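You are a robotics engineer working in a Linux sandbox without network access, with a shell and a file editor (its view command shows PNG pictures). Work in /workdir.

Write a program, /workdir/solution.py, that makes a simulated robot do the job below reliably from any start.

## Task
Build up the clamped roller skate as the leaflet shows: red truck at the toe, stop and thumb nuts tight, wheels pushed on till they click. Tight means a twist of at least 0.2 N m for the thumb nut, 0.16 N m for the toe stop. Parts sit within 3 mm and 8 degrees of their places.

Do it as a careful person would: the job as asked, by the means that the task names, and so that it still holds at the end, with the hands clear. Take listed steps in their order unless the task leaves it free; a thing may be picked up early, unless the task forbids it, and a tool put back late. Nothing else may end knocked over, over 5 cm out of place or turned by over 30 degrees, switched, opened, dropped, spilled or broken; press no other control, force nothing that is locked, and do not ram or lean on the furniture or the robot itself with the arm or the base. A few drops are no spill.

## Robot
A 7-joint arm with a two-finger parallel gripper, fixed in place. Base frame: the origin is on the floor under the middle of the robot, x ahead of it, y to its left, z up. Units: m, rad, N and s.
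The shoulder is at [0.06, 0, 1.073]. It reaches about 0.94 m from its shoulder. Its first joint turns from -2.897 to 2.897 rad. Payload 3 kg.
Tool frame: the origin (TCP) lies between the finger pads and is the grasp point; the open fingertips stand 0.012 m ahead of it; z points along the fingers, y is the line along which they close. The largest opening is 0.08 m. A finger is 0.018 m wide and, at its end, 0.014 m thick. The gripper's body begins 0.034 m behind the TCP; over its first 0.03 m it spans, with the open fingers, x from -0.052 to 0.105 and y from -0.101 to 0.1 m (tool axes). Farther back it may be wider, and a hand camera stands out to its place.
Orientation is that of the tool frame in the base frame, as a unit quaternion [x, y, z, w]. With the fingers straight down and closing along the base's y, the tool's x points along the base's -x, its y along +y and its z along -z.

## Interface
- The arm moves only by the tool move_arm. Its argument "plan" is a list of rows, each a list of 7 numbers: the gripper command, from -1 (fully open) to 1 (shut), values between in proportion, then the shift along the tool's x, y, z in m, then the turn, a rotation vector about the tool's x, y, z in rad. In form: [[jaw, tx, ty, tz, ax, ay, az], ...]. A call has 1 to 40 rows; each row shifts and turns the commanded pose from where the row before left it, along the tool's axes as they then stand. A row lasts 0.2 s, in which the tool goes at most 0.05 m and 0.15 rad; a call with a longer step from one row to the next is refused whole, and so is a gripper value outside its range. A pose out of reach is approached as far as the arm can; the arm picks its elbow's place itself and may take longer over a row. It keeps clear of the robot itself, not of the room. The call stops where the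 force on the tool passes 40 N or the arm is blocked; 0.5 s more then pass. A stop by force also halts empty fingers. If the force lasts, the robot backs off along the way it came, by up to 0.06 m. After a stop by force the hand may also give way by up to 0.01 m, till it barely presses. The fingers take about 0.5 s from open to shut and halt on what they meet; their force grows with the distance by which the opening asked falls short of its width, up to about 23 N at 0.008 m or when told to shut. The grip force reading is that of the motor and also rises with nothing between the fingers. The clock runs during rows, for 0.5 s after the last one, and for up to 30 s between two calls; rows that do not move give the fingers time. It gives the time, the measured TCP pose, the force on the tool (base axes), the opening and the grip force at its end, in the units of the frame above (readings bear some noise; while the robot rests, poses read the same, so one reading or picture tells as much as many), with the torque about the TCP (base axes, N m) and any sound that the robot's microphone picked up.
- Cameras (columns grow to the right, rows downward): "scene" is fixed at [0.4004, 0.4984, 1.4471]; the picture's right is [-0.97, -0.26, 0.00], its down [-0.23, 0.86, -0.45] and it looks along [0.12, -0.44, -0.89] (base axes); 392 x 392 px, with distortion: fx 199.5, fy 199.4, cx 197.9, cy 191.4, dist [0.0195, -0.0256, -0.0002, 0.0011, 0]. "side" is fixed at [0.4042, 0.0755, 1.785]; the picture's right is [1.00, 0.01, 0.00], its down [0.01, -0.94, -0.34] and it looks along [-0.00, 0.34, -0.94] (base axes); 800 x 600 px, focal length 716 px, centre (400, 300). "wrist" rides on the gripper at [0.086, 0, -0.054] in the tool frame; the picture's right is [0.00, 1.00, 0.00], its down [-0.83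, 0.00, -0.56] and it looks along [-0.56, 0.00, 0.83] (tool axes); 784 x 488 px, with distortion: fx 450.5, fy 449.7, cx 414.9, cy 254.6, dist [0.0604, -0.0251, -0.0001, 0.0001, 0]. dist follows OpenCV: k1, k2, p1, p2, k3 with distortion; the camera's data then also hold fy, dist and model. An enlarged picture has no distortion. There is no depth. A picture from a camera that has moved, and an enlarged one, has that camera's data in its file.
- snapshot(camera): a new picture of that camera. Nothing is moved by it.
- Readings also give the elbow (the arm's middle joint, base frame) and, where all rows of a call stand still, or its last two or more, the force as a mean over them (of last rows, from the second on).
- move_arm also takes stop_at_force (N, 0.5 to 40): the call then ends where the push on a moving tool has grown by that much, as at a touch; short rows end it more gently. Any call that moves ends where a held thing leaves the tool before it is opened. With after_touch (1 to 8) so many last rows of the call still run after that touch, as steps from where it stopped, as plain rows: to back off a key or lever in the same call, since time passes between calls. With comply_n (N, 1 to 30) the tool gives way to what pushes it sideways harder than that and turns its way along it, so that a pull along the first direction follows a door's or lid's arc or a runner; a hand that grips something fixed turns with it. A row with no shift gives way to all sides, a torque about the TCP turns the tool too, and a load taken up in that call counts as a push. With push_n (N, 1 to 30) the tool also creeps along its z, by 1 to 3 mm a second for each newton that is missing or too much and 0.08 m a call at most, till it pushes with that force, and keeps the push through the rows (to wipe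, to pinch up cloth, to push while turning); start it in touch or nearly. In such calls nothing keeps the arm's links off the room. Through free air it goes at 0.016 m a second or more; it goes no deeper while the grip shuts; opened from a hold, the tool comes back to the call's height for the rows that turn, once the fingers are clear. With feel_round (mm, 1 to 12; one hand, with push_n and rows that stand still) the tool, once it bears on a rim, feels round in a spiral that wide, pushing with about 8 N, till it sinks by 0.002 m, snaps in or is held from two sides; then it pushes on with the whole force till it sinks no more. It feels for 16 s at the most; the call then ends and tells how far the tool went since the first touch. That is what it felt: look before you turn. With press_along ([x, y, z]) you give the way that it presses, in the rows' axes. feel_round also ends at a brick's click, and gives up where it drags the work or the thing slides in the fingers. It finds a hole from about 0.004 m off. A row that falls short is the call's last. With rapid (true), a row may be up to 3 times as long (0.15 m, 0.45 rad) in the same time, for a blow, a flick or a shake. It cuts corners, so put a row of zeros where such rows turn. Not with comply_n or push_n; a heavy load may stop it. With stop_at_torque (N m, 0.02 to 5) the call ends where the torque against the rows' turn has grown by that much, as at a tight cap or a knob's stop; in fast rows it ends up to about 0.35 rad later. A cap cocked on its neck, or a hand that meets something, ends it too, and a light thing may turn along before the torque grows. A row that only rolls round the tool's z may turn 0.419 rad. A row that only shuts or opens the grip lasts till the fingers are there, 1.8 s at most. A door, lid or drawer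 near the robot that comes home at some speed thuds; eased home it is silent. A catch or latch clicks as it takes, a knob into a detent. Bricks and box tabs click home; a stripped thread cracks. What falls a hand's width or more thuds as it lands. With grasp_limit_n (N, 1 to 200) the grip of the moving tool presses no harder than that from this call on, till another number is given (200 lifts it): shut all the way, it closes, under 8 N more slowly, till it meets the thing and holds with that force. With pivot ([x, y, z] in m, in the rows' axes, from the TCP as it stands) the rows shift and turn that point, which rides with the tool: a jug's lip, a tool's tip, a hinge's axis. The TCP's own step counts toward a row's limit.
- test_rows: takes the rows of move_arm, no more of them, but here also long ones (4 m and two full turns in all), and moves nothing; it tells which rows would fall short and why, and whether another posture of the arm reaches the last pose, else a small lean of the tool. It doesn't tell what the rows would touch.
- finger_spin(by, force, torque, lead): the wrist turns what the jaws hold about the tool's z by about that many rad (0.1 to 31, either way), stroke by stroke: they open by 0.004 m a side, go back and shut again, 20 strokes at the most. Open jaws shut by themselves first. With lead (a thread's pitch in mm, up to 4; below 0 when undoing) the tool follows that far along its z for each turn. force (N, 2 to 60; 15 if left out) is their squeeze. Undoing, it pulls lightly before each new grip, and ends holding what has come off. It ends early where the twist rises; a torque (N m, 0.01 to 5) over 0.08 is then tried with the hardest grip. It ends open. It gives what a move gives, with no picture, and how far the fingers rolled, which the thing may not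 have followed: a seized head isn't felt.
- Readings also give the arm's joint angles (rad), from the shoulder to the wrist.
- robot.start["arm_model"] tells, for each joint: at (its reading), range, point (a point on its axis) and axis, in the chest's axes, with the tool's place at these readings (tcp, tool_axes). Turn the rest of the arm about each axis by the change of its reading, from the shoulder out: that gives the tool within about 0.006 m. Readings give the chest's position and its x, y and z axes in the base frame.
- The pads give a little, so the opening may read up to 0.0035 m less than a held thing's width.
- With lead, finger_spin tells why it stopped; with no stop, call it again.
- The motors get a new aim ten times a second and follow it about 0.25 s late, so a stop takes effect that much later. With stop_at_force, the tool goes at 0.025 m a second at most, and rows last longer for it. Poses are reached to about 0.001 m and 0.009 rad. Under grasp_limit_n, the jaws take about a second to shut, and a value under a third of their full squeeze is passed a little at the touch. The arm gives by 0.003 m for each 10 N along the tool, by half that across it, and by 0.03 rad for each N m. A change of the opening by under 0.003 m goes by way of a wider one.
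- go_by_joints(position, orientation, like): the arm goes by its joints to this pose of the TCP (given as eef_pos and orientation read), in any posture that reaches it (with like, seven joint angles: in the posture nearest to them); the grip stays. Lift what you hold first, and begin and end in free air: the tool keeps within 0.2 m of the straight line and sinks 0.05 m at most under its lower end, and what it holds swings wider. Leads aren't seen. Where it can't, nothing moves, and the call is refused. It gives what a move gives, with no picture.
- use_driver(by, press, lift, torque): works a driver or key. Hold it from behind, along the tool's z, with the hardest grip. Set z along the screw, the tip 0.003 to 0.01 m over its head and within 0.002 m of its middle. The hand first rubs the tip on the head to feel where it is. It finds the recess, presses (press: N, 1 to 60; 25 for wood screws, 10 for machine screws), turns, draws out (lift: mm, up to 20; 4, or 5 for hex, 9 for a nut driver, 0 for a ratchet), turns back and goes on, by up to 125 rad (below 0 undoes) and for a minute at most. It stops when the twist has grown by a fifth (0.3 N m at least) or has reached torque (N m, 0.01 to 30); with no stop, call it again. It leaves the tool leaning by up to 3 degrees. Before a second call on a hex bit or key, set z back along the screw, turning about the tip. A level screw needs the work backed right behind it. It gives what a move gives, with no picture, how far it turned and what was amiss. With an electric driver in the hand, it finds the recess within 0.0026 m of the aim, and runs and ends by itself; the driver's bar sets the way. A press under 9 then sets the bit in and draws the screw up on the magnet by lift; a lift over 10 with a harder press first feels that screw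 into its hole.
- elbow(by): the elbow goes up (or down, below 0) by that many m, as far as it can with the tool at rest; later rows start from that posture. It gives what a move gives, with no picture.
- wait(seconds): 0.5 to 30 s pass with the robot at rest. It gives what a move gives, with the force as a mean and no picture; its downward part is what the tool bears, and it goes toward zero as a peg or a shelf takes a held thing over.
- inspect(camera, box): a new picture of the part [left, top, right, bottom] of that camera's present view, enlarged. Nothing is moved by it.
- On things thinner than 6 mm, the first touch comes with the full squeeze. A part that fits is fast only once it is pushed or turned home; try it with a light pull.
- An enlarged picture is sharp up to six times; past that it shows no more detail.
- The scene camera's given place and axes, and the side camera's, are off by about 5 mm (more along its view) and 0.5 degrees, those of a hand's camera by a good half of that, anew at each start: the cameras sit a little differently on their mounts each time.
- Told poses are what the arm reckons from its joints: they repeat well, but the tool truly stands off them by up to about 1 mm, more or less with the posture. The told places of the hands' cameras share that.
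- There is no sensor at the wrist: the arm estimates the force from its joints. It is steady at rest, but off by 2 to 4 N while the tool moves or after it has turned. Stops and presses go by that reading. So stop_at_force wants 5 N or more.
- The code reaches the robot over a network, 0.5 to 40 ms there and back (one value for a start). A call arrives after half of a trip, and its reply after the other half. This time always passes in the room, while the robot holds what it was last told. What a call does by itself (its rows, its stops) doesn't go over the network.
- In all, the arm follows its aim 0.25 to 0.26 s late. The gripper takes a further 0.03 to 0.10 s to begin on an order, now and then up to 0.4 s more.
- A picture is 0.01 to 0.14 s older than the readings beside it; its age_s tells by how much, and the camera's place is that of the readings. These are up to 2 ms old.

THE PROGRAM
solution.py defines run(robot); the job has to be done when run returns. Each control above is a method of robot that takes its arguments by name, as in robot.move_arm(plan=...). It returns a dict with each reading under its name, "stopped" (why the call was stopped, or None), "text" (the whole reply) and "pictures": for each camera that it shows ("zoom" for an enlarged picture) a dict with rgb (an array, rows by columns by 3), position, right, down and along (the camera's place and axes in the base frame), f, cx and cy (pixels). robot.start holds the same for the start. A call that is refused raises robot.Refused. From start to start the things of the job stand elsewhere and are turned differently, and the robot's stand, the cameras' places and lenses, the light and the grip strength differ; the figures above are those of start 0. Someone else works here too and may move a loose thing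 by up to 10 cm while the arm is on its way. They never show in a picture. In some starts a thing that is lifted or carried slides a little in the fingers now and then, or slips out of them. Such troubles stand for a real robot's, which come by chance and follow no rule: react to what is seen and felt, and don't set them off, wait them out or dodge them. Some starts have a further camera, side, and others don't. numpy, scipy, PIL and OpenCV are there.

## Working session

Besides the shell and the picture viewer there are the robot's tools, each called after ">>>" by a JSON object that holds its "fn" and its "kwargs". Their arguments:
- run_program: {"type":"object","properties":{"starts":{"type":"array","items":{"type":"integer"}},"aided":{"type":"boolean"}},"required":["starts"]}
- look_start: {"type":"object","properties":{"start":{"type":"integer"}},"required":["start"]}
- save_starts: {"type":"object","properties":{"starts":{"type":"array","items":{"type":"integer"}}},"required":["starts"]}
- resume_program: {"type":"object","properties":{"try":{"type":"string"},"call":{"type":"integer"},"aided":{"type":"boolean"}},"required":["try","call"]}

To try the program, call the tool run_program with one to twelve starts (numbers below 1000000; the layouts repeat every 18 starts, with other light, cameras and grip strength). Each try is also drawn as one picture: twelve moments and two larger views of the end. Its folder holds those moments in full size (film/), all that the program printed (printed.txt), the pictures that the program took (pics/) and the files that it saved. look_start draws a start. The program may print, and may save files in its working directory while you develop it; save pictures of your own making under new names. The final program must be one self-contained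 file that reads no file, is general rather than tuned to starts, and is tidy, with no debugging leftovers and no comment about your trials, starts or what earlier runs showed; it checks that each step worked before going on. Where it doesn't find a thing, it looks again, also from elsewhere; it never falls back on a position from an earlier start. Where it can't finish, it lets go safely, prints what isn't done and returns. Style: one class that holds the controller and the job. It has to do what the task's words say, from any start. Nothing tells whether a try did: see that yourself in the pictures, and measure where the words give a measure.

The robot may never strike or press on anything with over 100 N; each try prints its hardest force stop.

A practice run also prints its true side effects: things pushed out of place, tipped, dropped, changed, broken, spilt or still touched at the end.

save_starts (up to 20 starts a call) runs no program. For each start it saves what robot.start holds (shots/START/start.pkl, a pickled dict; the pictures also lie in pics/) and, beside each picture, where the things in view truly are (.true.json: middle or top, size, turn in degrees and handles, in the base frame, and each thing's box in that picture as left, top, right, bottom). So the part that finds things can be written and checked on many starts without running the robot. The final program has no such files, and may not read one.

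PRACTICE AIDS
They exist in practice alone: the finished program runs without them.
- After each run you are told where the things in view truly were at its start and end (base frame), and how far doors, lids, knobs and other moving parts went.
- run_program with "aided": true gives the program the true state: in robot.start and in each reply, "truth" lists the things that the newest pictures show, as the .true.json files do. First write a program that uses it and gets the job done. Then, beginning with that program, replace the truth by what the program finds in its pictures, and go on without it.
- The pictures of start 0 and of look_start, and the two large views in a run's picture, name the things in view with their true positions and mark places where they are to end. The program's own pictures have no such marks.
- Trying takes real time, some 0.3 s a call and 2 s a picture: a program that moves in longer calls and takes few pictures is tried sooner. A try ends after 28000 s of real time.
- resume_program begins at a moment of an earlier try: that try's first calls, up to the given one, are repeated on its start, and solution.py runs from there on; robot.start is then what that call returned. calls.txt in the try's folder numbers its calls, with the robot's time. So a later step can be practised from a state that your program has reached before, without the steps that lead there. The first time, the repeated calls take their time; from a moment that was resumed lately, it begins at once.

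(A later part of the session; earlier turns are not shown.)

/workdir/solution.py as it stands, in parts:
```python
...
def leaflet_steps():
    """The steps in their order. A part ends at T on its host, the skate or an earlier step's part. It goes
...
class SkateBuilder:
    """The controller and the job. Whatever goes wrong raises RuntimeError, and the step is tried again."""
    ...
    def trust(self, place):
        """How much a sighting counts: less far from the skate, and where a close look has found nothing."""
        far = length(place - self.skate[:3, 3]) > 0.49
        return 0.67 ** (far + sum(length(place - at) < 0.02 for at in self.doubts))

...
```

```bash
cd /workdir; cp solution.py dev/clean_v2.py; rm -rf dev/src_v2; cp -r src dev/src_v2; grep -n -i "open(\|pickle\|json\|truth\|debug\|trial\|self.log" solution.py; python3 - <<'E'
import ast
t=ast.parse(open('/workdir/solution.py').read())
for f in ast.walk(t):
    if isinstance(f,ast.FunctionDef):
        st={n.id for n in ast.walk(f) if isinstance(n,ast.Name) and isinstance(n.ctx,ast.Store)}|{a.arg for a in f.args.args}
        ld={n.id for n in ast.walk(f) if isinstance(n,ast.Name) and isinstance(n.ctx,ast.Load)}
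        u=st-ld-{'_','self'}
        if u: print(f.name,u)
import importlib.util,numpy as np
s=importlib.util.spec_from_file_location('s','/workdir/solution.py'); m=importlib.util.module_from_spec(s); s.loader.exec_module(m)
J=m.SkateBuilder.__new__(m.SkateBuilder); J.skate=np.eye(4); J.doubts=[np.array([.5,0,0])]
print(J.trust(np.array([.5,0,0])),J.trust(np.zeros(3)),m.re.search(r'([\d.]+) N m','it turns too hard, or the strokes slip, at about 0.28 N m')[1],[x.tight for x in m.leaflet_steps() if x.thread])
E
sed -n '/def screw_down/,/def attempt/p' solution.py
```

```text
grip_on_pivot {'kind'}
0.4489000000000001 1.0 0.28 [0.16, 0.2, 0.2]
    def screw_down(self, step):
        """Turns a part that stands on its thread until it is tight, with a margin."""
        goal = self.goal_of(step)
        left, place = np.clip((step.part.T - goal)[2, 3], 0, step.thread), apply(goal, Z * (step.kind.band[1] + MM))
        toward = place - self.arm.shoulder
        end = hand_down(place, np.arctan2(toward[1], toward[0]) + 45 * DEG)
        self.travel(raised(self.room(), end), end)
        self.way_back = [self.tool]
        self.open_to(step.kind.width + 16 * MM)
        self.follow(pose(Z * (left + 20 * MM)) @ end, step=15 * MM)
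        self.follow(pose(Z * left) @ end, step=4 * MM, stop_at_force=14)
        for n in range(8):
            way = left - 3 * n * MM
            self.settle(frame(place + Z * max(way, 2.5 * MM), -Z, self.tool[:3, 0]))
            turning = self.note(self.robot.finger_spin(by=15, force=25 if way > 0 else 60, torque=1.5 * step.tight, lead=1.25))
            self.way_back = [raised(self.room(), self.tool)]
            if not turning:
                break
        why = self.reply['stopped'] or 'it keeps turning'
        self.open_to(step.kind.width + 16 * MM)
        self.retreat()
        slipped_at = re.search(r'([\d.]+) N m', why)
        if 'torque' not in why and not (slipped_at and float(slipped_at[1]) > 1.15 * step.tight):
            raise RuntimeError(f'the {step.kind.name} is not tight: {why}')

    def attempt(self, name, action):
```

>>> {"fn": "run_program", "kwargs": {"starts": [10812,10813,10814,10815,10816,10817,12600,12601,12602,12603,12604,12605]}}

```text
start 10812: the program ran to its end; ended at 1576 s after 688 calls; force stops 0; side effects: none; picture: runs/037_start10812/film.png
truly, at the start (base frame, m): cushion washer middle [0.123, 0.466, 0.76], turned -1.0 degrees; blue barrel cushion middle [0.153, 0.58, 0.754], turned 172.0 degrees; silver skate truck middle [0.069, 0.543, 0.771], turned -1.0 degrees; yellow cone cushion middle [0.175, 0.513, 0.746], turned -19.0 degrees; cushion washer middle [0.068, 0.467, 0.76], turned -1.0 degrees; cushion washer middle [0.407, 0.476, 0.76], turned 2.0 degrees; blue barrel cushion middle [0.641, 0.404, 0.746], turned 157.0 degrees; red skate truck middle [0.448, 0.637, 0.757], turned 167.0 degrees; yellow cone cushion middle [0.214, 0.416, 0.754], turned -144.0 degrees; cushion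 washer middle [0.462, 0.479, 0.76], turned 2.0 degrees; thumb nut middle [-0.009, 0.427, 0.756], turned 48.0 degrees; skate wheel middle [0.025, 0.322, 0.776], turned 89.0 degrees; skate wheel middle [0.105, 0.32, 0.776], turned 89.0 degrees; thumb nut middle [0.544, 0.403, 0.756], turned -104.0 degrees; skate wheel middle [0.428, 0.331, 0.776], turned 92.0 degrees; skate wheel middle [0.508, 0.334, 0.776], turned 92.0 degrees
truly, at the end (base frame, m): cushion washer middle [0.278, 0.416, 0.882], turned -1.0 degrees; blue barrel cushion middle [0.278, 0.51, 0.89], turned 163.0 degrees; silver skate truck middle [0.278, 0.399, 0.9], turned 180.0 degrees; yellow cone cushion middle [0.279, 0.416, 0.909], turned 50.0 degrees; cushion washer middle [0.278, 0.417, 0.918], turned 11.0 degrees; cushion washer middle [0.278, 0.51, 0.882], turned 22.0 degrees; blue barrel cushion middle [0.279, 0.416, 0.89], turned 178.0 degrees; red skate truck middle [0.279, 0.526, 0.9], turned -1.0 degrees; yellow cone cushion middle [0.278, 0.509, 0.909], turned 137.0 degrees; cushion washer middle [0.278, 0.509, 0.918], turned -57.0 degrees; thumb nut middle [0.278, 0.416, 0.928], turned 28.0 degrees; skate wheel middle [0.223, 0.389, 0.914], turned -90.0 degrees; skate wheel middle [0.223, 0.537, 0.914], turned -91.0 degrees; thumb nut middle [0.278, 0.51, 0.928], turned -130.0 degrees; skate wheel middle [0.334, 0.536, 0.914], turned 89.0 degrees; skate wheel middle [0.334, 0.388, 0.914], turned -90.0 degrees
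blue cushion at the heel: stopped in row 10: the held thing left the tool; the commanded pose is now the measured one
The skate is built up.

start 10813: the program ran to its end; ended at 1552 s after 667 calls; force stops 0; side effects: none; picture: runs/037_start10813/film.png
truly, at the start (base frame, m): cushion washer middle [0.331, 0.555, 0.76], turned -40.0 degrees; blue barrel cushion middle [0.217, 0.563, 0.754], turned 174.0 degrees; silver skate truck middle [0.338, 0.649, 0.771], turned -40.0 degrees; yellow cone cushion middle [0.106, 0.623, 0.746], turned 33.0 degrees; cushion washer middle [0.289, 0.59, 0.76], turned -40.0 degrees; cushion washer middle [0.491, 0.323, 0.76], turned -45.0 degrees; blue barrel cushion middle [0.673, 0.302, 0.752], turned 19.0 degrees; red skate truck middle [0.625, 0.398, 0.757], turned 90.0 degrees; yellow cone cushion middle [0.508, 0.369, 0.754], turned 12.0 degrees; cushion washer middle [0.53, 0.284, 0.76], turned -45.0 degrees; thumb nut middle [0.187, 0.598, 0.756], turned 127.0 degrees; skate wheel middle [0.164, 0.504, 0.776], turned 50.0 degrees; skate wheel middle [0.226, 0.453, 0.776], turned 50.0 degrees; thumb nut middle [0.578, 0.175, 0.748], turned 61.0 degrees; skate wheel middle [0.398, 0.208, 0.776], turned 45.0 degrees; skate wheel middle [0.455, 0.152, 0.776], turned 45.0 degrees
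truly, at the end (base frame, m): cushion washer middle [0.416, 0.447, 0.882], turned -34.0 degrees; blue barrel cushion middle [0.416, 0.447, 0.89], turned 170.0 degrees; silver skate truck middle [0.338, 0.368, 0.9], turned 135.0 degrees; yellow cone cushion middle [0.35, 0.38, 0.909], turned -14.0 degrees; cushion washer middle [0.415, 0.447, 0.918], turned 5.0 degrees; cushion washer middle [0.349, 0.38, 0.882], turned -40.0 degrees; blue barrel cushion middle [0.35, 0.38, 0.89], turned 9.0 degrees; red skate truck middle [0.427, 0.459, 0.9], turned -47.0 degrees; yellow cone cushion middle [0.415, 0.447, 0.909], turned -54.0 degrees; cushion washer middle [0.35, 0.381, 0.918], turned -50.0 degrees; thumb nut middle [0.416, 0.447, 0.928], turned 100.0 degrees; skate wheel middle [0.291, 0.4, 0.914], turned 45.0 degrees; skate wheel middle [0.397, 0.506, 0.914], turned 43.0 degrees; thumb nut middle [0.349, 0.38, 0.928], turned 38.0 degrees; skate wheel middle [0.473, 0.426, 0.914], turned 43.0 degrees; skate wheel middle [0.37, 0.321, 0.914], turned -128.0 degrees
The skate is built up.

start 10814: the program ran to its end; ended at 2651 s after 1212 calls; force stops 4, the hardest at 44 N; side effects: none; picture: runs/037_start10814/film.png
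truly, at the start (base frame, m): cushion washer middle [0.654, 0.063, 0.76], turned -87.0 degrees; blue barrel cushion middle [0.771, -0.165, 0.746], turned -171.0 degrees; silver skate truck middle [0.767, 0.003, 0.754], turned -175.0 degrees; yellow cone cushion middle [0.429, -0.05, 0.746], turned -49.0 degrees; cushion washer middle [0.652, 0.118, 0.76], turned -87.0 degrees; cushion washer middle [0.629, -0.273, 0.76], turned -90.0 degrees; blue barrel cushion middle [0.431, -0.169, 0.746], turned 98.0 degrees; red skate truck middle [0.705, -0.328, 0.771], turned -90.0 degrees; yellow cone cushion middle [0.779, -0.45, 0.746], turned 84.0 degrees; cushion washer middle [0.629, -0.328, 0.76], turned -90.0 degrees; thumb nut middle [0.585, 0.171, 0.756], turned -87.0 degrees; skate wheel middle [0.504, 0.152, 0.776], turned 3.0 degrees; skate wheel middle [0.508, 0.073, 0.776], turned 3.0 degrees; thumb nut middle [0.484, -0.487, 0.748], turned -91.0 degrees; skate wheel middle [0.483, -0.288, 0.776], turned 0.0 degrees; skate wheel middle [0.483, -0.368, 0.776], turned 0.0 degrees
truly, at the end (base frame, m): cushion washer middle [0.566, -0.128, 0.882], turned -82.0 degrees; blue barrel cushion middle [0.66, -0.128, 0.89], turned -170.0 degrees; silver skate truck middle [0.55, -0.128, 0.9], turned 89.0 degrees; yellow cone cushion middle [0.66, -0.127, 0.909], turned 10.0 degrees; cushion washer middle [0.567, -0.128, 0.918], turned -33.0 degrees; cushion washer middle [0.66, -0.128, 0.882], turned -83.0 degrees; blue barrel cushion middle [0.566, -0.128, 0.89], turned 90.0 degrees; red skate truck middle [0.677, -0.127, 0.9], turned -91.0 degrees; yellow cone cushion middle [0.567, -0.128, 0.909], turned 96.0 degrees; cushion washer middle [0.66, -0.127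, 0.918], turned -114.0 degrees; thumb nut middle [0.66, -0.128, 0.928], turned -104.0 degrees; skate wheel middle [0.54, -0.072, 0.914], turned 179.0 degrees; skate wheel middle [0.688, -0.072, 0.914], turned -1.0 degrees; thumb nut middle [0.566, -0.128, 0.928], turned 172.0 degrees; skate wheel middle [0.687, -0.183, 0.914], turned 179.0 degrees; skate wheel middle [0.538, -0.183, 0.914], turned 179.0 degrees
washer at the toe: the held thing left the tool; the commanded pose is now the measured one
silver truck at the heel: the silver truck has slid in the fingers
washer at the heel: the held thing left the tool; the commanded pose is now the measured one
thumb nut at the heel: stopped in row 10: the held thing left the tool; the commanded pose is now the measured one
wheel on the red truck: the wheel is not in its place
wheel on the red truck: stopped in row 8: the force on the tool passed its limit at 44 N (the readings are from after the stop); the commanded pose is now the measured one
laying down the wheel: the wheel has slid in the fingers
wheel on the red truck: stopped in row 8: the force on the tool passed its limit at 44 N (the readings are from after the stop); the commanded pose is now the measured one
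laying down the wheel: the wheel has slid in the fingers
wheel on the red truck: stopped in row 8: the force on the tool passed its limit at 40 N (the readings are from after the stop); the commanded pose is now the measured one
laying down the wheel: the wheel has slid in the fingers
wheel on the red truck: stopped in row 8: the force on the tool passed its limit at 40 N (the readings are from after the stop); the commanded pose is now the measured one
laying down the wheel: the wheel has slid in the fingers
wheel on the red truck: stopped in row 4: the force on the tool changed by as much as was asked; the commanded pose now lies on the row's line, as far along as the tool got
laying down the wheel: stopped in row 7: the held thing left the tool; the commanded pose is now the measured one
The skate is built up.

start 10815: the program ran to its end; ended at 1182 s after 454 calls; force stops 0; side effects: none; picture: runs/037_start10815/film.png
truly, at the start (base frame, m): cushion washer middle [0.585, 0.206, 0.76], turned -42.0 degrees; blue barrel cushion middle [0.386, 0.267, 0.746], turned 63.0 degrees; silver skate truck middle [0.744, 0.239, 0.754], turned 127.0 degrees; yellow cone cushion middle [0.807, 0.176, 0.746], turned 114.0 degrees; cushion washer middle [0.545, 0.243, 0.76], turned -42.0 degrees; cushion washer middle [0.773, -0.031, 0.76], turned -48.0 degrees; blue barrel cushion middle [0.491, 0.015, 0.746], turned -55.0 degrees; red skate truck middle [0.867, -0.021, 0.771], turned -48.0 degrees; yellow cone cushion middle [0.83, 0.132, 0.746], turned -170.0 degrees; cushion washer middle [0.81, -0.072, 0.76], turned -48.0 degrees; thumb nut middle [0.48, 0.249, 0.756], turned -36.0 degrees; skate wheel middle [0.417, 0.161, 0.776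], turned 48.0 degrees; skate wheel middle [0.476, 0.108, 0.776], turned 48.0 degrees; thumb nut middle [0.861, -0.224, 0.748], turned -55.0 degrees; skate wheel middle [0.675, -0.14, 0.776], turned 42.0 degrees; skate wheel middle [0.729, -0.2, 0.776], turned 42.0 degrees
truly, at the end (base frame, m): cushion washer middle [0.585, 0.206, 0.76], turned -42.0 degrees; blue barrel cushion middle [0.386, 0.267, 0.746], turned 63.0 degrees; silver skate truck middle [0.744, 0.239, 0.754], turned 127.0 degrees; yellow cone cushion middle [0.529, 0.166, 0.754], turned 101.0 degrees; cushion washer middle [0.545, 0.243, 0.76], turned -42.0 degrees; cushion washer middle [0.773, -0.031, 0.76], turned -48.0 degrees; blue barrel cushion middle [0.491, 0.015, 0.746], turned -55.0 degrees; red skate truck middle [0.867, -0.021, 0.771], turned -48.0 degrees; yellow cone cushion middle [0.881, 0.107, 0.746], turned -170.0 degrees; cushion washer middle [0.81, -0.072, 0.76], turned -48.0 degrees; thumb nut middle [0.48, 0.249, 0.756], turned -36.0 degrees; skate wheel middle [0.417, 0.161, 0.776], turned 48.0 degrees; skate wheel middle [0.476, 0.108, 0.776], turned 48.0 degrees; thumb nut middle [0.861, -0.224, 0.748], turned -55.0 degrees; skate wheel middle [0.675, -0.14, 0.776], turned 42.0 degrees; skate wheel middle [0.729, -0.2, 0.776], turned 42.0 degrees
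looking round: the yellow cushion is no longer where it was
looking round: the silver truck cannot serve as a hook
looking round: the silver truck cannot serve as a hook
looking round: the silver truck cannot serve as a hook
looking round: the silver truck cannot serve as a hook
looking round: the silver truck cannot serve as a hook
looking round: the silver truck cannot serve as a hook
looking round: the silver truck cannot serve as a hook
toe stop: stopped in row 4: the held thing left the tool; the commanded pose is now the measured one
toe stop: no grip on the toe stop was found
toe stop: no grip on the toe stop was found
toe stop: no grip on the toe stop was found
toe stop: no grip on the toe stop was found
toe stop: no grip on the toe stop was found
toe stop: no grip on the toe stop was found
toe stop: no grip on the toe stop was found
Not done: toe stop, washer at the toe, washer at the heel, blue cushion at the toe, blue cushion at the heel, red truck at the toe, silver truck at the heel, yellow cushion at the toe, yellow cushion at the heel, washer at the toe, washer at the heel, thumb nut at the toe, thumb nut at the heel, wheel on the red truck, wheel on the red truck, wheel on the silver truck, wheel on the silver truck

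start 10816: the program ran to its end; ended at 1749 s after 778 calls; force stops 0; side effects: none; picture: runs/037_start10816/film.png
truly, at the start (base frame, m): cushion washer middle [0.577, 0.396, 0.76], turned -45.0 degrees; blue barrel cushion middle [0.688, 0.49, 0.752], turned -173.0 degrees; silver skate truck middle [0.592, 0.489, 0.771], turned -45.0 degrees; yellow cone cushion middle [0.283, 0.435, 0.746], turned 107.0 degrees; cushion washer middle [0.538, 0.435, 0.76], turned -45.0 degrees; cushion washer middle [0.765, 0.176, 0.76], turned -45.0 degrees; red skate truck middle [0.858, 0.19, 0.771], turned -45.0 degrees; yellow cone cushion middle [0.802, 0.37, 0.746], turned -75.0 degrees; cushion washer middle [0.803, 0.137, 0.76], turned -45.0 degrees; thumb nut middle [0.525, 0.599, 0.748], turned 179.0 degrees; skate wheel middle [0.406, 0.36, 0.776], turned 45.0 degrees; skate wheel middle [0.463, 0.303, 0.776], turned 45.0 degrees; thumb nut middle [0.821, -0.026, 0.748], turned -84.0 degrees; skate wheel middle [0.671, 0.063, 0.776], turned 45.0 degrees; skate wheel middle [0.727, 0.006, 0.776], turned 45.0 degrees; toe stop middle [0.912, 0.091, 0.757], turned 146.0 degrees
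truly, at the end (base frame, m): cushion washer middle [0.633, 0.239, 0.882], turned -51.0 degrees; blue barrel cushion middle [0.632, 0.239, 0.89], turned -166.0 degrees; silver skate truck middle [0.62, 0.227, 0.9], turned 134.0 degrees; yellow cone cushion middle [0.633, 0.239, 0.909], turned 158.0 degrees; cushion washer middle [0.633, 0.239, 0.918], turned -54.0 degrees; cushion washer middle [0.699, 0.305, 0.882], turned -40.0 degrees; blue barrel cushion middle [0.699, 0.306, 0.89], turned -178.0 degrees; red skate truck middle [0.71, 0.317, 0.9], turned -46.0 degrees; yellow cone cushion middle [0.698, 0.305, 0.909], turned -10.0 degrees; cushion washer middle [0.698, 0.305, 0.918], turned -90.0 degrees; thumb nut middle [0.699, 0.305, 0.928], turned 159.0 degrees; skate wheel middle [0.574, 0.259, 0.914], turned -136.0 degrees; skate wheel middle [0.68, 0.365, 0.914], turned 46.0 degrees; thumb nut middle [0.632, 0.239, 0.928], turned -108.0 degrees; skate wheel middle [0.757, 0.285, 0.914], turned -136.0 degrees; skate wheel middle [0.651, 0.18, 0.914], turned -136.0 degrees
yellow cushion at the toe: the grip missed the yellow cushion
yellow cushion at the toe: the grip missed the yellow cushion
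The skate is built up.

start 10817: the program ran to its end; ended at 1595 s after 661 calls; force stops 0; side effects: none; picture: runs/037_start10817/film.png
truly, at the start (base frame, m): cushion washer middle [0.24, 0.465, 0.76], turned -3.0 degrees; blue barrel cushion middle [0.448, 0.464, 0.752], turned -117.0 degrees; silver skate truck middle [0.259, 0.538, 0.762], turned 176.0 degrees; yellow cone cushion middle [0.321, 0.389, 0.754], turned -112.0 degrees; cushion washer middle [0.185, 0.467, 0.76], turned -3.0 degrees; cushion washer middle [0.528, 0.488, 0.76], turned 0.0 degrees; blue barrel cushion middle [0.312, 0.297, 0.746], turned -75.0 degrees; red skate truck middle [0.447, 0.618, 0.754], turned -140.0 degrees; yellow cone cushion middle [0.422, 0.293, 0.746], turned -122.0 degrees; cushion washer middle [0.583, 0.488, 0.76], turned 0.0 degrees; thumb nut middle [0.049, 0.323, 0.748], turned -172.0 degrees; skate wheel middle [0.137, 0.323, 0.776], turned 87.0 degrees; skate wheel middle [0.217, 0.319, 0.776], turned 87.0 degrees; thumb nut middle [0.678, 0.392, 0.751], turned -80.0 degrees; skate wheel middle [0.543, 0.342, 0.776], turned 90.0 degrees; skate wheel middle [0.623, 0.342, 0.776], turned 90.0 degrees
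truly, at the end (base frame, m): cushion washer middle [0.377, 0.51, 0.882], turned -3.0 degrees; blue barrel cushion middle [0.378, 0.51, 0.89], turned -131.0 degrees; silver skate truck middle [0.378, 0.4, 0.9], turned 178.0 degrees; yellow cone cushion middle [0.378, 0.509, 0.909], turned -103.0 degrees; cushion washer middle [0.378, 0.509, 0.918], turned -7.0 degrees; cushion washer middle [0.378, 0.415, 0.882], turned -37.0 degrees; blue barrel cushion middle [0.378, 0.416, 0.89], turned -74.0 degrees; red skate truck middle [0.378, 0.526, 0.9], turned -2.0 degrees; yellow cone cushion middle [0.378, 0.417, 0.909], turned 147.0 degrees; cushion washer middle [0.378, 0.416, 0.918], turned -35.0 degrees; thumb nut middle [0.378, 0.416, 0.928], turned 162.0 degrees; skate wheel middle [0.323, 0.39, 0.914], turned -92.0 degrees; skate wheel middle [0.323, 0.539, 0.914], turned -92.0 degrees; thumb nut middle [0.378, 0.51, 0.928], turned -106.0 degrees; skate wheel middle [0.434, 0.535, 0.914], turned -92.0 degrees; skate wheel middle [0.433, 0.387, 0.914], turned -92.0 degrees
The skate is built up.

start 12600: the program ran to its end; ended at 1578 s after 689 calls; force stops 0; side effects: none; picture: runs/037_start12600/film.png
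truly, at the start (base frame, m): cushion washer middle [0.4, 0.502, 0.76], turned -45.0 degrees; blue barrel cushion middle [0.369, 0.269, 0.746], turned 153.0 degrees; silver skate truck middle [0.485, 0.531, 0.757], turned 54.0 degrees; yellow cone cushion middle [0.439, 0.668, 0.752], turned -169.0 degrees; cushion washer middle [0.361, 0.541, 0.76], turned -45.0 degrees; cushion washer middle [0.638, 0.304, 0.76], turned -60.0 degrees; blue barrel cushion middle [0.698, 0.381, 0.752], turned -86.0 degrees; red skate truck middle [0.731, 0.295, 0.771], turned -60.0 degrees; yellow cone cushion middle [0.394, 0.217, 0.746], turned -32.0 degrees; cushion washer middle [0.666, 0.257, 0.76], turned -60.0 degrees; thumb nut middle [0.182, 0.555, 0.748], turned -36.0 degrees; skate wheel middle [0.23, 0.466, 0.776], turned 45.0 degrees; skate wheel middle [0.286, 0.409, 0.776], turned 45.0 degrees; thumb nut middle [0.621, 0.114, 0.753], turned 31.0 degrees; skate wheel middle [0.519, 0.218, 0.776], turned 30.0 degrees; skate wheel middle [0.56, 0.149, 0.776], turned 30.0 degrees
truly, at the end (base frame, m): cushion washer middle [0.522, 0.412, 0.882], turned -52.0 degrees; blue barrel cushion middle [0.455, 0.345, 0.89], turned 157.0 degrees; silver skate truck middle [0.444, 0.333, 0.9], turned 133.0 degrees; yellow cone cushion middle [0.456, 0.345, 0.909], turned -161.0 degrees; cushion washer middle [0.521, 0.411, 0.918], turned -103.0 degrees; cushion washer middle [0.455, 0.345, 0.882], turned -58.0 degrees; blue barrel cushion middle [0.522, 0.412, 0.89], turned -68.0 degrees; red skate truck middle [0.534, 0.423, 0.9], turned -46.0 degrees; yellow cone cushion middle [0.521, 0.411, 0.909], turned -94.0 degrees; cushion washer middle [0.456, 0.345, 0.918],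 turned -65.0 degrees; thumb nut middle [0.455, 0.345, 0.928], turned -60.0 degrees; skate wheel middle [0.398, 0.366, 0.914], turned 43.0 degrees; skate wheel middle [0.503, 0.471, 0.914], turned 44.0 degrees; thumb nut middle [0.522, 0.412, 0.928], turned 76.0 degrees; skate wheel middle [0.58, 0.391, 0.914], turned 44.0 degrees; skate wheel middle [0.474, 0.285, 0.914], turned -137.0 degrees
toe stop: stopped in row 10: the held thing left the tool; the commanded pose is now the measured one
The skate is built up.

start 12601: the program ran to its end; ended at 1821 s after 840 calls; force stops 0; side effects: none; picture: runs/037_start12601/film.png
truly, at the start (base frame, m): cushion washer middle [0.638, 0.172, 0.76], turned -90.0 degrees; blue barrel cushion middle [0.624, 0.103, 0.746], turned 29.0 degrees; silver skate truck middle [0.707, 0.152, 0.758], turned -178.0 degrees; yellow cone cushion middle [0.746, 0.223, 0.754], turned -148.0 degrees; cushion washer middle [0.638, 0.227, 0.76], turned -90.0 degrees; cushion washer middle [0.638, -0.128, 0.76], turned -90.0 degrees; blue barrel cushion middle [0.556, -0.307, 0.746], turned -82.0 degrees; red skate truck middle [0.728, -0.075, 0.754], turned -109.0 degrees; yellow cone cushion middle [0.496, 0.093, 0.751], turned -70.0 degrees; cushion washer middle [0.638, -0.183, 0.76], turned -90.0 degrees; thumb nut middle [0.594, 0.351, 0.748], turned 147.0 degrees; skate wheel middle [0.492, 0.267, 0.776], turned 0.0 degrees; skate wheel middle [0.492, 0.187, 0.776], turned 0.0 degrees; thumb nut middle [0.573, -0.238, 0.756], turned -90.0 degrees; skate wheel middle [0.492, -0.143, 0.776], turned 0.0 degrees; skate wheel middle [0.492, -0.223, 0.776], turned 0.0 degrees
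truly, at the end (base frame, m): cushion washer middle [0.66, 0.022, 0.882], turned -89.0 degrees; blue barrel cushion middle [0.66, 0.022, 0.89], turned 31.0 degrees; silver skate truck middle [0.55, 0.022, 0.9], turned 90.0 degrees; yellow cone cushion middle [0.659, 0.022, 0.909], turned -23.0 degrees; cushion washer middle [0.567, 0.022, 0.918], turned -35.0 degrees; cushion washer middle [0.566, 0.022, 0.882], turned -95.0 degrees; blue barrel cushion middle [0.566, 0.021, 0.89], turned -74.0 degrees; red skate truck middle [0.677, 0.022, 0.9], turned -92.0 degrees; yellow cone cushion middle [0.567, 0.022, 0.909], turned 133.0 degrees; cushion washer middle [0.659, 0.022, 0.918], turned -115.0 degrees; thumb nut middle [0.566, 0.022, 0.928], turned 127.0 degrees; skate wheel middle [0.539, 0.077, 0.914], turned 0.0 degrees; skate wheel middle [0.689, 0.077, 0.914], turned -2.0 degrees; thumb nut middle [0.66, 0.022, 0.928], turned -93.0 degrees; skate wheel middle [0.686, -0.034, 0.914], turned -2.0 degrees; skate wheel middle [0.538, -0.033, 0.914], turned -2.0 degrees
yellow cushion at the toe: the yellow cushion is not in its place
yellow cushion at the toe: the held thing left the tool; the commanded pose is now the measured one
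washer at the heel: stopped in row 7: the held thing left the tool; the commanded pose is now the measured one
The skate is built up.

start 12602: the program ran to its end; ended at 1535 s after 657 calls; force stops 0; side effects: none; picture: runs/037_start12602/film.png
truly, at the start (base frame, m): cushion washer middle [0.212, 0.713, 0.76], turned -36.0 degrees; blue barrel cushion middle [0.32, 0.651, 0.754], turned -150.0 degrees; silver skate truck middle [0.321, 0.747, 0.754], turned 19.0 degrees; yellow cone cushion middle [0.145, 0.481, 0.746], turned -113.0 degrees; cushion washer middle [0.168, 0.745, 0.76], turned -36.0 degrees; cushion washer middle [0.453, 0.46, 0.76], turned -50.0 degrees; blue barrel cushion middle [0.364, 0.46, 0.746], turned -74.0 degrees; red skate truck middle [0.531, 0.57, 0.758], turned 4.0 degrees; yellow cone cushion middle [0.555, 0.295, 0.746], turned -150.0 degrees; cushion washer middle [0.489, 0.418, 0.76], turned -50.0 degrees; thumb nut middle [0.151, 0.687, 0.756], turned 38.0 degrees; skate wheel middle [0.05, 0.649, 0.776], turned 54.0 degrees; skate wheel middle [0.115, 0.603, 0.776], turned 54.0 degrees; thumb nut middle [0.508, 0.304, 0.753], turned 33.0 degrees; skate wheel middle [0.351, 0.355, 0.776], turned 40.0 degrees; skate wheel middle [0.402, 0.293, 0.776], turned 40.0 degrees
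truly, at the end (base frame, m): cushion washer middle [0.278, 0.522, 0.882], turned -40.0 degrees; blue barrel cushion middle [0.345, 0.589, 0.89], turned -156.0 degrees; silver skate truck middle [0.267, 0.51, 0.9], turned 134.0 degrees; yellow cone cushion middle [0.344, 0.588, 0.909], turned -48.0 degrees; cushion washer middle [0.279, 0.522, 0.918], turned 7.0 degrees; cushion washer middle [0.345, 0.589, 0.882], turned -48.0 degrees; blue barrel cushion middle [0.279, 0.521, 0.89], turned -85.0 degrees; red skate truck middle [0.357, 0.6, 0.9], turned -45.0 degrees; yellow cone cushion middle [0.279, 0.522, 0.909], turned 154.0 degrees; cushion washer middle [0.344, 0.588, 0.918], turned -108.0 degrees; thumb nut middle [0.345, 0.588, 0.928], turned 19.0 degrees; skate wheel middle [0.221, 0.542, 0.914], turned 44.0 degrees; skate wheel middle [0.325, 0.647, 0.914], turned 45.0 degrees; thumb nut middle [0.279, 0.522, 0.928], turned 7.0 degrees; skate wheel middle [0.404, 0.569, 0.914], turned 45.0 degrees; skate wheel middle [0.298, 0.463, 0.914], turned 44.0 degrees
The skate is built up.

start 12603: the program ran to its end; ended at 1612 s after 669 calls; force stops 0; side effects: none; picture: runs/037_start12603/film.png
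truly, at the start (base frame, m): cushion washer middle [0.685, 0.354, 0.76], turned -90.0 degrees; blue barrel cushion middle [0.664, 0.56, 0.746], turned -139.0 degrees; silver skate truck middle [0.769, 0.311, 0.757], turned 61.0 degrees; yellow cone cushion middle [0.471, 0.19, 0.746], turned -18.0 degrees; cushion washer middle [0.685, 0.409, 0.76], turned -90.0 degrees; cushion washer middle [0.684, 0.078, 0.76], turned -92.0 degrees; blue barrel cushion middle [0.651, 0.164, 0.754], turned -58.0 degrees; red skate truck middle [0.767, 0.123, 0.757], turned -136.0 degrees; yellow cone cushion middle [0.763, -0.029, 0.754], turned -27.0 degrees; cushion washer middle [0.682, 0.023, 0.76], turned -92.0 degrees; thumb nut middle [0.651, 0.487, 0.756], turned 63.0 degrees; skate wheel middle [0.539, 0.45, 0.776], turned 0.0 degrees; skate wheel middle [0.539, 0.37, 0.776], turned 0.0 degrees; thumb nut middle [0.557, -0.093, 0.748], turned 77.0 degrees; skate wheel middle [0.537, 0.069, 0.776], turned -2.0 degrees; skate wheel middle [0.534, -0.011, 0.776], turned -2.0 degrees
truly, at the end (base frame, m): cushion washer middle [0.71, 0.222, 0.882], turned -101.0 degrees; blue barrel cushion middle [0.616, 0.222, 0.89], turned -137.0 degrees; silver skate truck middle [0.6, 0.222, 0.9], turned 89.0 degrees; yellow cone cushion middle [0.709, 0.223, 0.909], turned -43.0 degrees; cushion washer middle [0.709, 0.223, 0.918], turned -60.0 degrees; cushion washer middle [0.616, 0.222, 0.882], turned -96.0 degrees; blue barrel cushion middle [0.71, 0.223, 0.89], turned -56.0 degrees; red skate truck middle [0.726, 0.223, 0.9], turned -91.0 degrees; yellow cone cushion middle [0.616, 0.222, 0.909], turned -80.0 degrees; cushion washer middle [0.617, 0.222, 0.918], turned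 -44.0 degrees; thumb nut middle [0.71, 0.222, 0.928], turned 30.0 degrees; skate wheel middle [0.589, 0.277, 0.914], turned 0.0 degrees; skate wheel middle [0.739, 0.278, 0.914], turned -1.0 degrees; thumb nut middle [0.616, 0.222, 0.928], turned 56.0 degrees; skate wheel middle [0.736, 0.167, 0.914], turned -1.0 degrees; skate wheel middle [0.588, 0.166, 0.914], turned -1.0 degrees
The skate is built up.

start 12604: the program ran to its end; ended at 2071 s after 838 calls; force stops 0; side effects: none; picture: runs/037_start12604/film.png
truly, at the start (base frame, m): cushion washer middle [0.192, 0.571, 0.76], turned -4.0 degrees; blue barrel cushion middle [0.116, 0.616, 0.754], turned -16.0 degrees; silver skate truck middle [0.185, 0.721, 0.758], turned 122.0 degrees; yellow cone cushion middle [0.289, 0.654, 0.746], turned -75.0 degrees; cushion washer middle [0.138, 0.575, 0.76], turned -4.0 degrees; cushion washer middle [0.54, 0.564, 0.76], turned 7.0 degrees; blue barrel cushion middle [0.65, 0.512, 0.754], turned 79.0 degrees; red skate truck middle [0.585, 0.646, 0.771], turned 7.0 degrees; yellow cone cushion middle [0.316, 0.566, 0.754], turned 44.0 degrees; cushion washer middle [0.594, 0.571, 0.76], turned 7.0 degrees; thumb nut middle [0.109, 0.51, 0.756], turned -26.0 degrees; skate wheel middle [0.086, 0.433, 0.776], turned 86.0 degrees; skate wheel middle [0.166, 0.427, 0.776], turned 86.0 degrees; thumb nut middle [0.702, 0.465, 0.751], turned -64.0 degrees; skate wheel middle [0.573, 0.421, 0.776], turned 97.0 degrees; skate wheel middle [0.652, 0.431, 0.776], turned 97.0 degrees
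truly, at the end (base frame, m): cushion washer middle [0.378, 0.61, 0.882], turned 12.0 degrees; blue barrel cushion middle [0.378, 0.61, 0.89], turned -13.0 degrees; silver skate truck middle [0.378, 0.499, 0.9], turned 179.0 degrees; yellow cone cushion middle [0.378, 0.516, 0.909], turned -136.0 degrees; cushion washer middle [0.378, 0.609, 0.918], turned 55.0 degrees; cushion washer middle [0.379, 0.516, 0.918], turned -38.0 degrees; blue barrel cushion middle [0.379, 0.515, 0.89], turned 90.0 degrees; red skate truck middle [0.378, 0.627, 0.9], turned -2.0 degrees; yellow cone cushion middle [0.378, 0.609, 0.909], turned 70.0 degrees; cushion washer middle [0.378, 0.516, 0.882], turned -2.0 degrees; thumb nut middle [0.378, 0.61, 0.928], turned -36.0 degrees; skate wheel middle [0.323, 0.489, 0.914], turned 90.0 degrees; skate wheel middle [0.323, 0.639, 0.914], turned 88.0 degrees; thumb nut middle [0.378, 0.516, 0.928], turned -80.0 degrees; skate wheel middle [0.434, 0.636, 0.914], turned 88.0 degrees; skate wheel middle [0.433, 0.488, 0.914], turned -90.0 degrees
washer at the toe: the grip missed the washer
washer at the toe: no grip on the washer was found
washer at the heel: the washer is no longer where it was
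washer at the heel: the washer is no longer where it was
The skate is built up.

start 12605: the program ran to its end; ended at 1508 s after 657 calls; force stops 0; side effects: none; picture: runs/037_start12605/film.png
truly, at the start (base frame, m): cushion washer middle [0.391, 0.531, 0.76], turned -41.0 degrees; blue barrel cushion middle [0.169, 0.421, 0.746], turned -64.0 degrees; silver skate truck middle [0.515, 0.529, 0.757], turned -157.0 degrees; yellow cone cushion middle [0.334, 0.282, 0.746], turned -160.0 degrees; cushion washer middle [0.349, 0.567, 0.76], turned -41.0 degrees; cushion washer middle [0.606, 0.297, 0.76], turned -44.0 degrees; blue barrel cushion middle [0.632, 0.35, 0.754], turned -34.0 degrees; red skate truck middle [0.698, 0.314, 0.771], turned -44.0 degrees; yellow cone cushion middle [0.658, 0.383, 0.754], turned 97.0 degrees; cushion washer middle [0.646, 0.259, 0.76], turned -44.0 degrees; thumb nut middle [0.291, 0.555, 0.756], turned 126.0 degrees; skate wheel middle [0.223, 0.482, 0.776], turned 49.0 degrees; skate wheel middle [0.284, 0.43, 0.776], turned 49.0 degrees; thumb nut middle [0.641, 0.086, 0.748], turned -78.0 degrees; skate wheel middle [0.516, 0.181, 0.776], turned 46.0 degrees; skate wheel middle [0.574, 0.126, 0.776], turned 46.0 degrees
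truly, at the end (base frame, m): cushion washer middle [0.455, 0.345, 0.882], turned -39.0 degrees; blue barrel cushion middle [0.455, 0.345, 0.89], turned -73.0 degrees; silver skate truck middle [0.444, 0.333, 0.9], turned 134.0 degrees; yellow cone cushion middle [0.456, 0.345, 0.909], turned -161.0 degrees; cushion washer middle [0.456, 0.345, 0.918], turned -43.0 degrees; cushion washer middle [0.522, 0.412, 0.882], turned -45.0 degrees; blue barrel cushion middle [0.522, 0.412, 0.89], turned -39.0 degrees; red skate truck middle [0.534, 0.423, 0.9], turned -46.0 degrees; yellow cone cushion middle [0.521, 0.411, 0.909], turned 104.0 degrees; cushion washer middle [0.521, 0.411, 0.918], turned -61.0 degrees; thumb nut middle [0.522, 0.412, 0.928], turned 93.0 degrees; skate wheel middle [0.397, 0.366, 0.914], turned 44.0 degrees; skate wheel middle [0.503, 0.471, 0.914], turned 44.0 degrees; thumb nut middle [0.455, 0.345, 0.928], turned -105.0 degrees; skate wheel middle [0.58, 0.391, 0.914], turned -136.0 degrees; skate wheel middle [0.474, 0.286, 0.914], turned -136.0 degrees
The skate is built up.
```

```bash
cd /workdir && cmp solution.py dev/clean_v2.py && wc solution.py && ls runs | grep 037 && cat runs/037_start10814/printed.txt && cat runs/037_start10815/printed.txt
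```

```text
 1842 13216 98595 solution.py
037_start10812
037_start10813
037_start10814
037_start10815
037_start10816
037_start10817
037_start12600
037_start12601
037_start12602
037_start12603
037_start12604
037_start12605
washer at the toe: the held thing left the tool; the commanded pose is now the measured one
silver truck at the heel: the silver truck has slid in the fingers
washer at the heel: the held thing left the tool; the commanded pose is now the measured one
thumb nut at the heel: stopped in row 10: the held thing left the tool; the commanded pose is now the measured one
wheel on the red truck: the wheel is not in its place
wheel on the red truck: stopped in row 8: the force on the tool passed its limit at 44 N (the readings are from after the stop); the commanded pose is now the measured one
laying down the wheel: the wheel has slid in the fingers
wheel on the red truck: stopped in row 8: the force on the tool passed its limit at 44 N (the readings are from after the stop); the commanded pose is now the measured one
laying down the wheel: the wheel has slid in the fingers
wheel on the red truck: stopped in row 8: the force on the tool passed its limit at 40 N (the readings are from after the stop); the commanded pose is now the measured one
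laying down the wheel: the wheel has slid in the fingers
wheel on the red truck: stopped in row 8: the force on the tool passed its limit at 40 N (the readings are from after the stop); the commanded pose is now the measured one
laying down the wheel: the wheel has slid in the fingers
wheel on the red truck: stopped in row 4: the force on the tool changed by as much as was asked; the commanded pose now lies on the row's line, as far along as the tool got
laying down the wheel: stopped in row 7: the held thing left the tool; the commanded pose is now the measured one
The skate is built up.
looking round: the yellow cushion is no longer where it was
looking round: the silver truck cannot serve as a hook
looking round: the silver truck cannot serve as a hook
looking round: the silver truck cannot serve as a hook
looking round: the silver truck cannot serve as a hook
looking round: the silver truck cannot serve as a hook
looking round: the silver truck cannot serve as a hook
looking round: the silver truck cannot serve as a hook
toe stop: stopped in row 4: the held thing left the tool; the commanded pose is now the measured one
toe stop: no grip on the toe stop was found
toe stop: no grip on the toe stop was found
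toe stop: no grip on the toe stop was found
toe stop: no grip on the toe stop was found
toe stop: no grip on the toe stop was found
toe stop: no grip on the toe stop was found
toe stop: no grip on the toe stop was found
Not done: toe stop, washer at the toe, washer at the heel, blue cushion at the toe, blue cushion at the heel, red truck at the toe, silver truck at the heel, yellow cushion at the toe, yellow cushion at the heel, washer at the toe, washer at the heel, thumb nut at the toe, thumb nut at the heel, wheel on the red truck, wheel on the red truck, wheel on the silver truck, wheel on the silver truck
```

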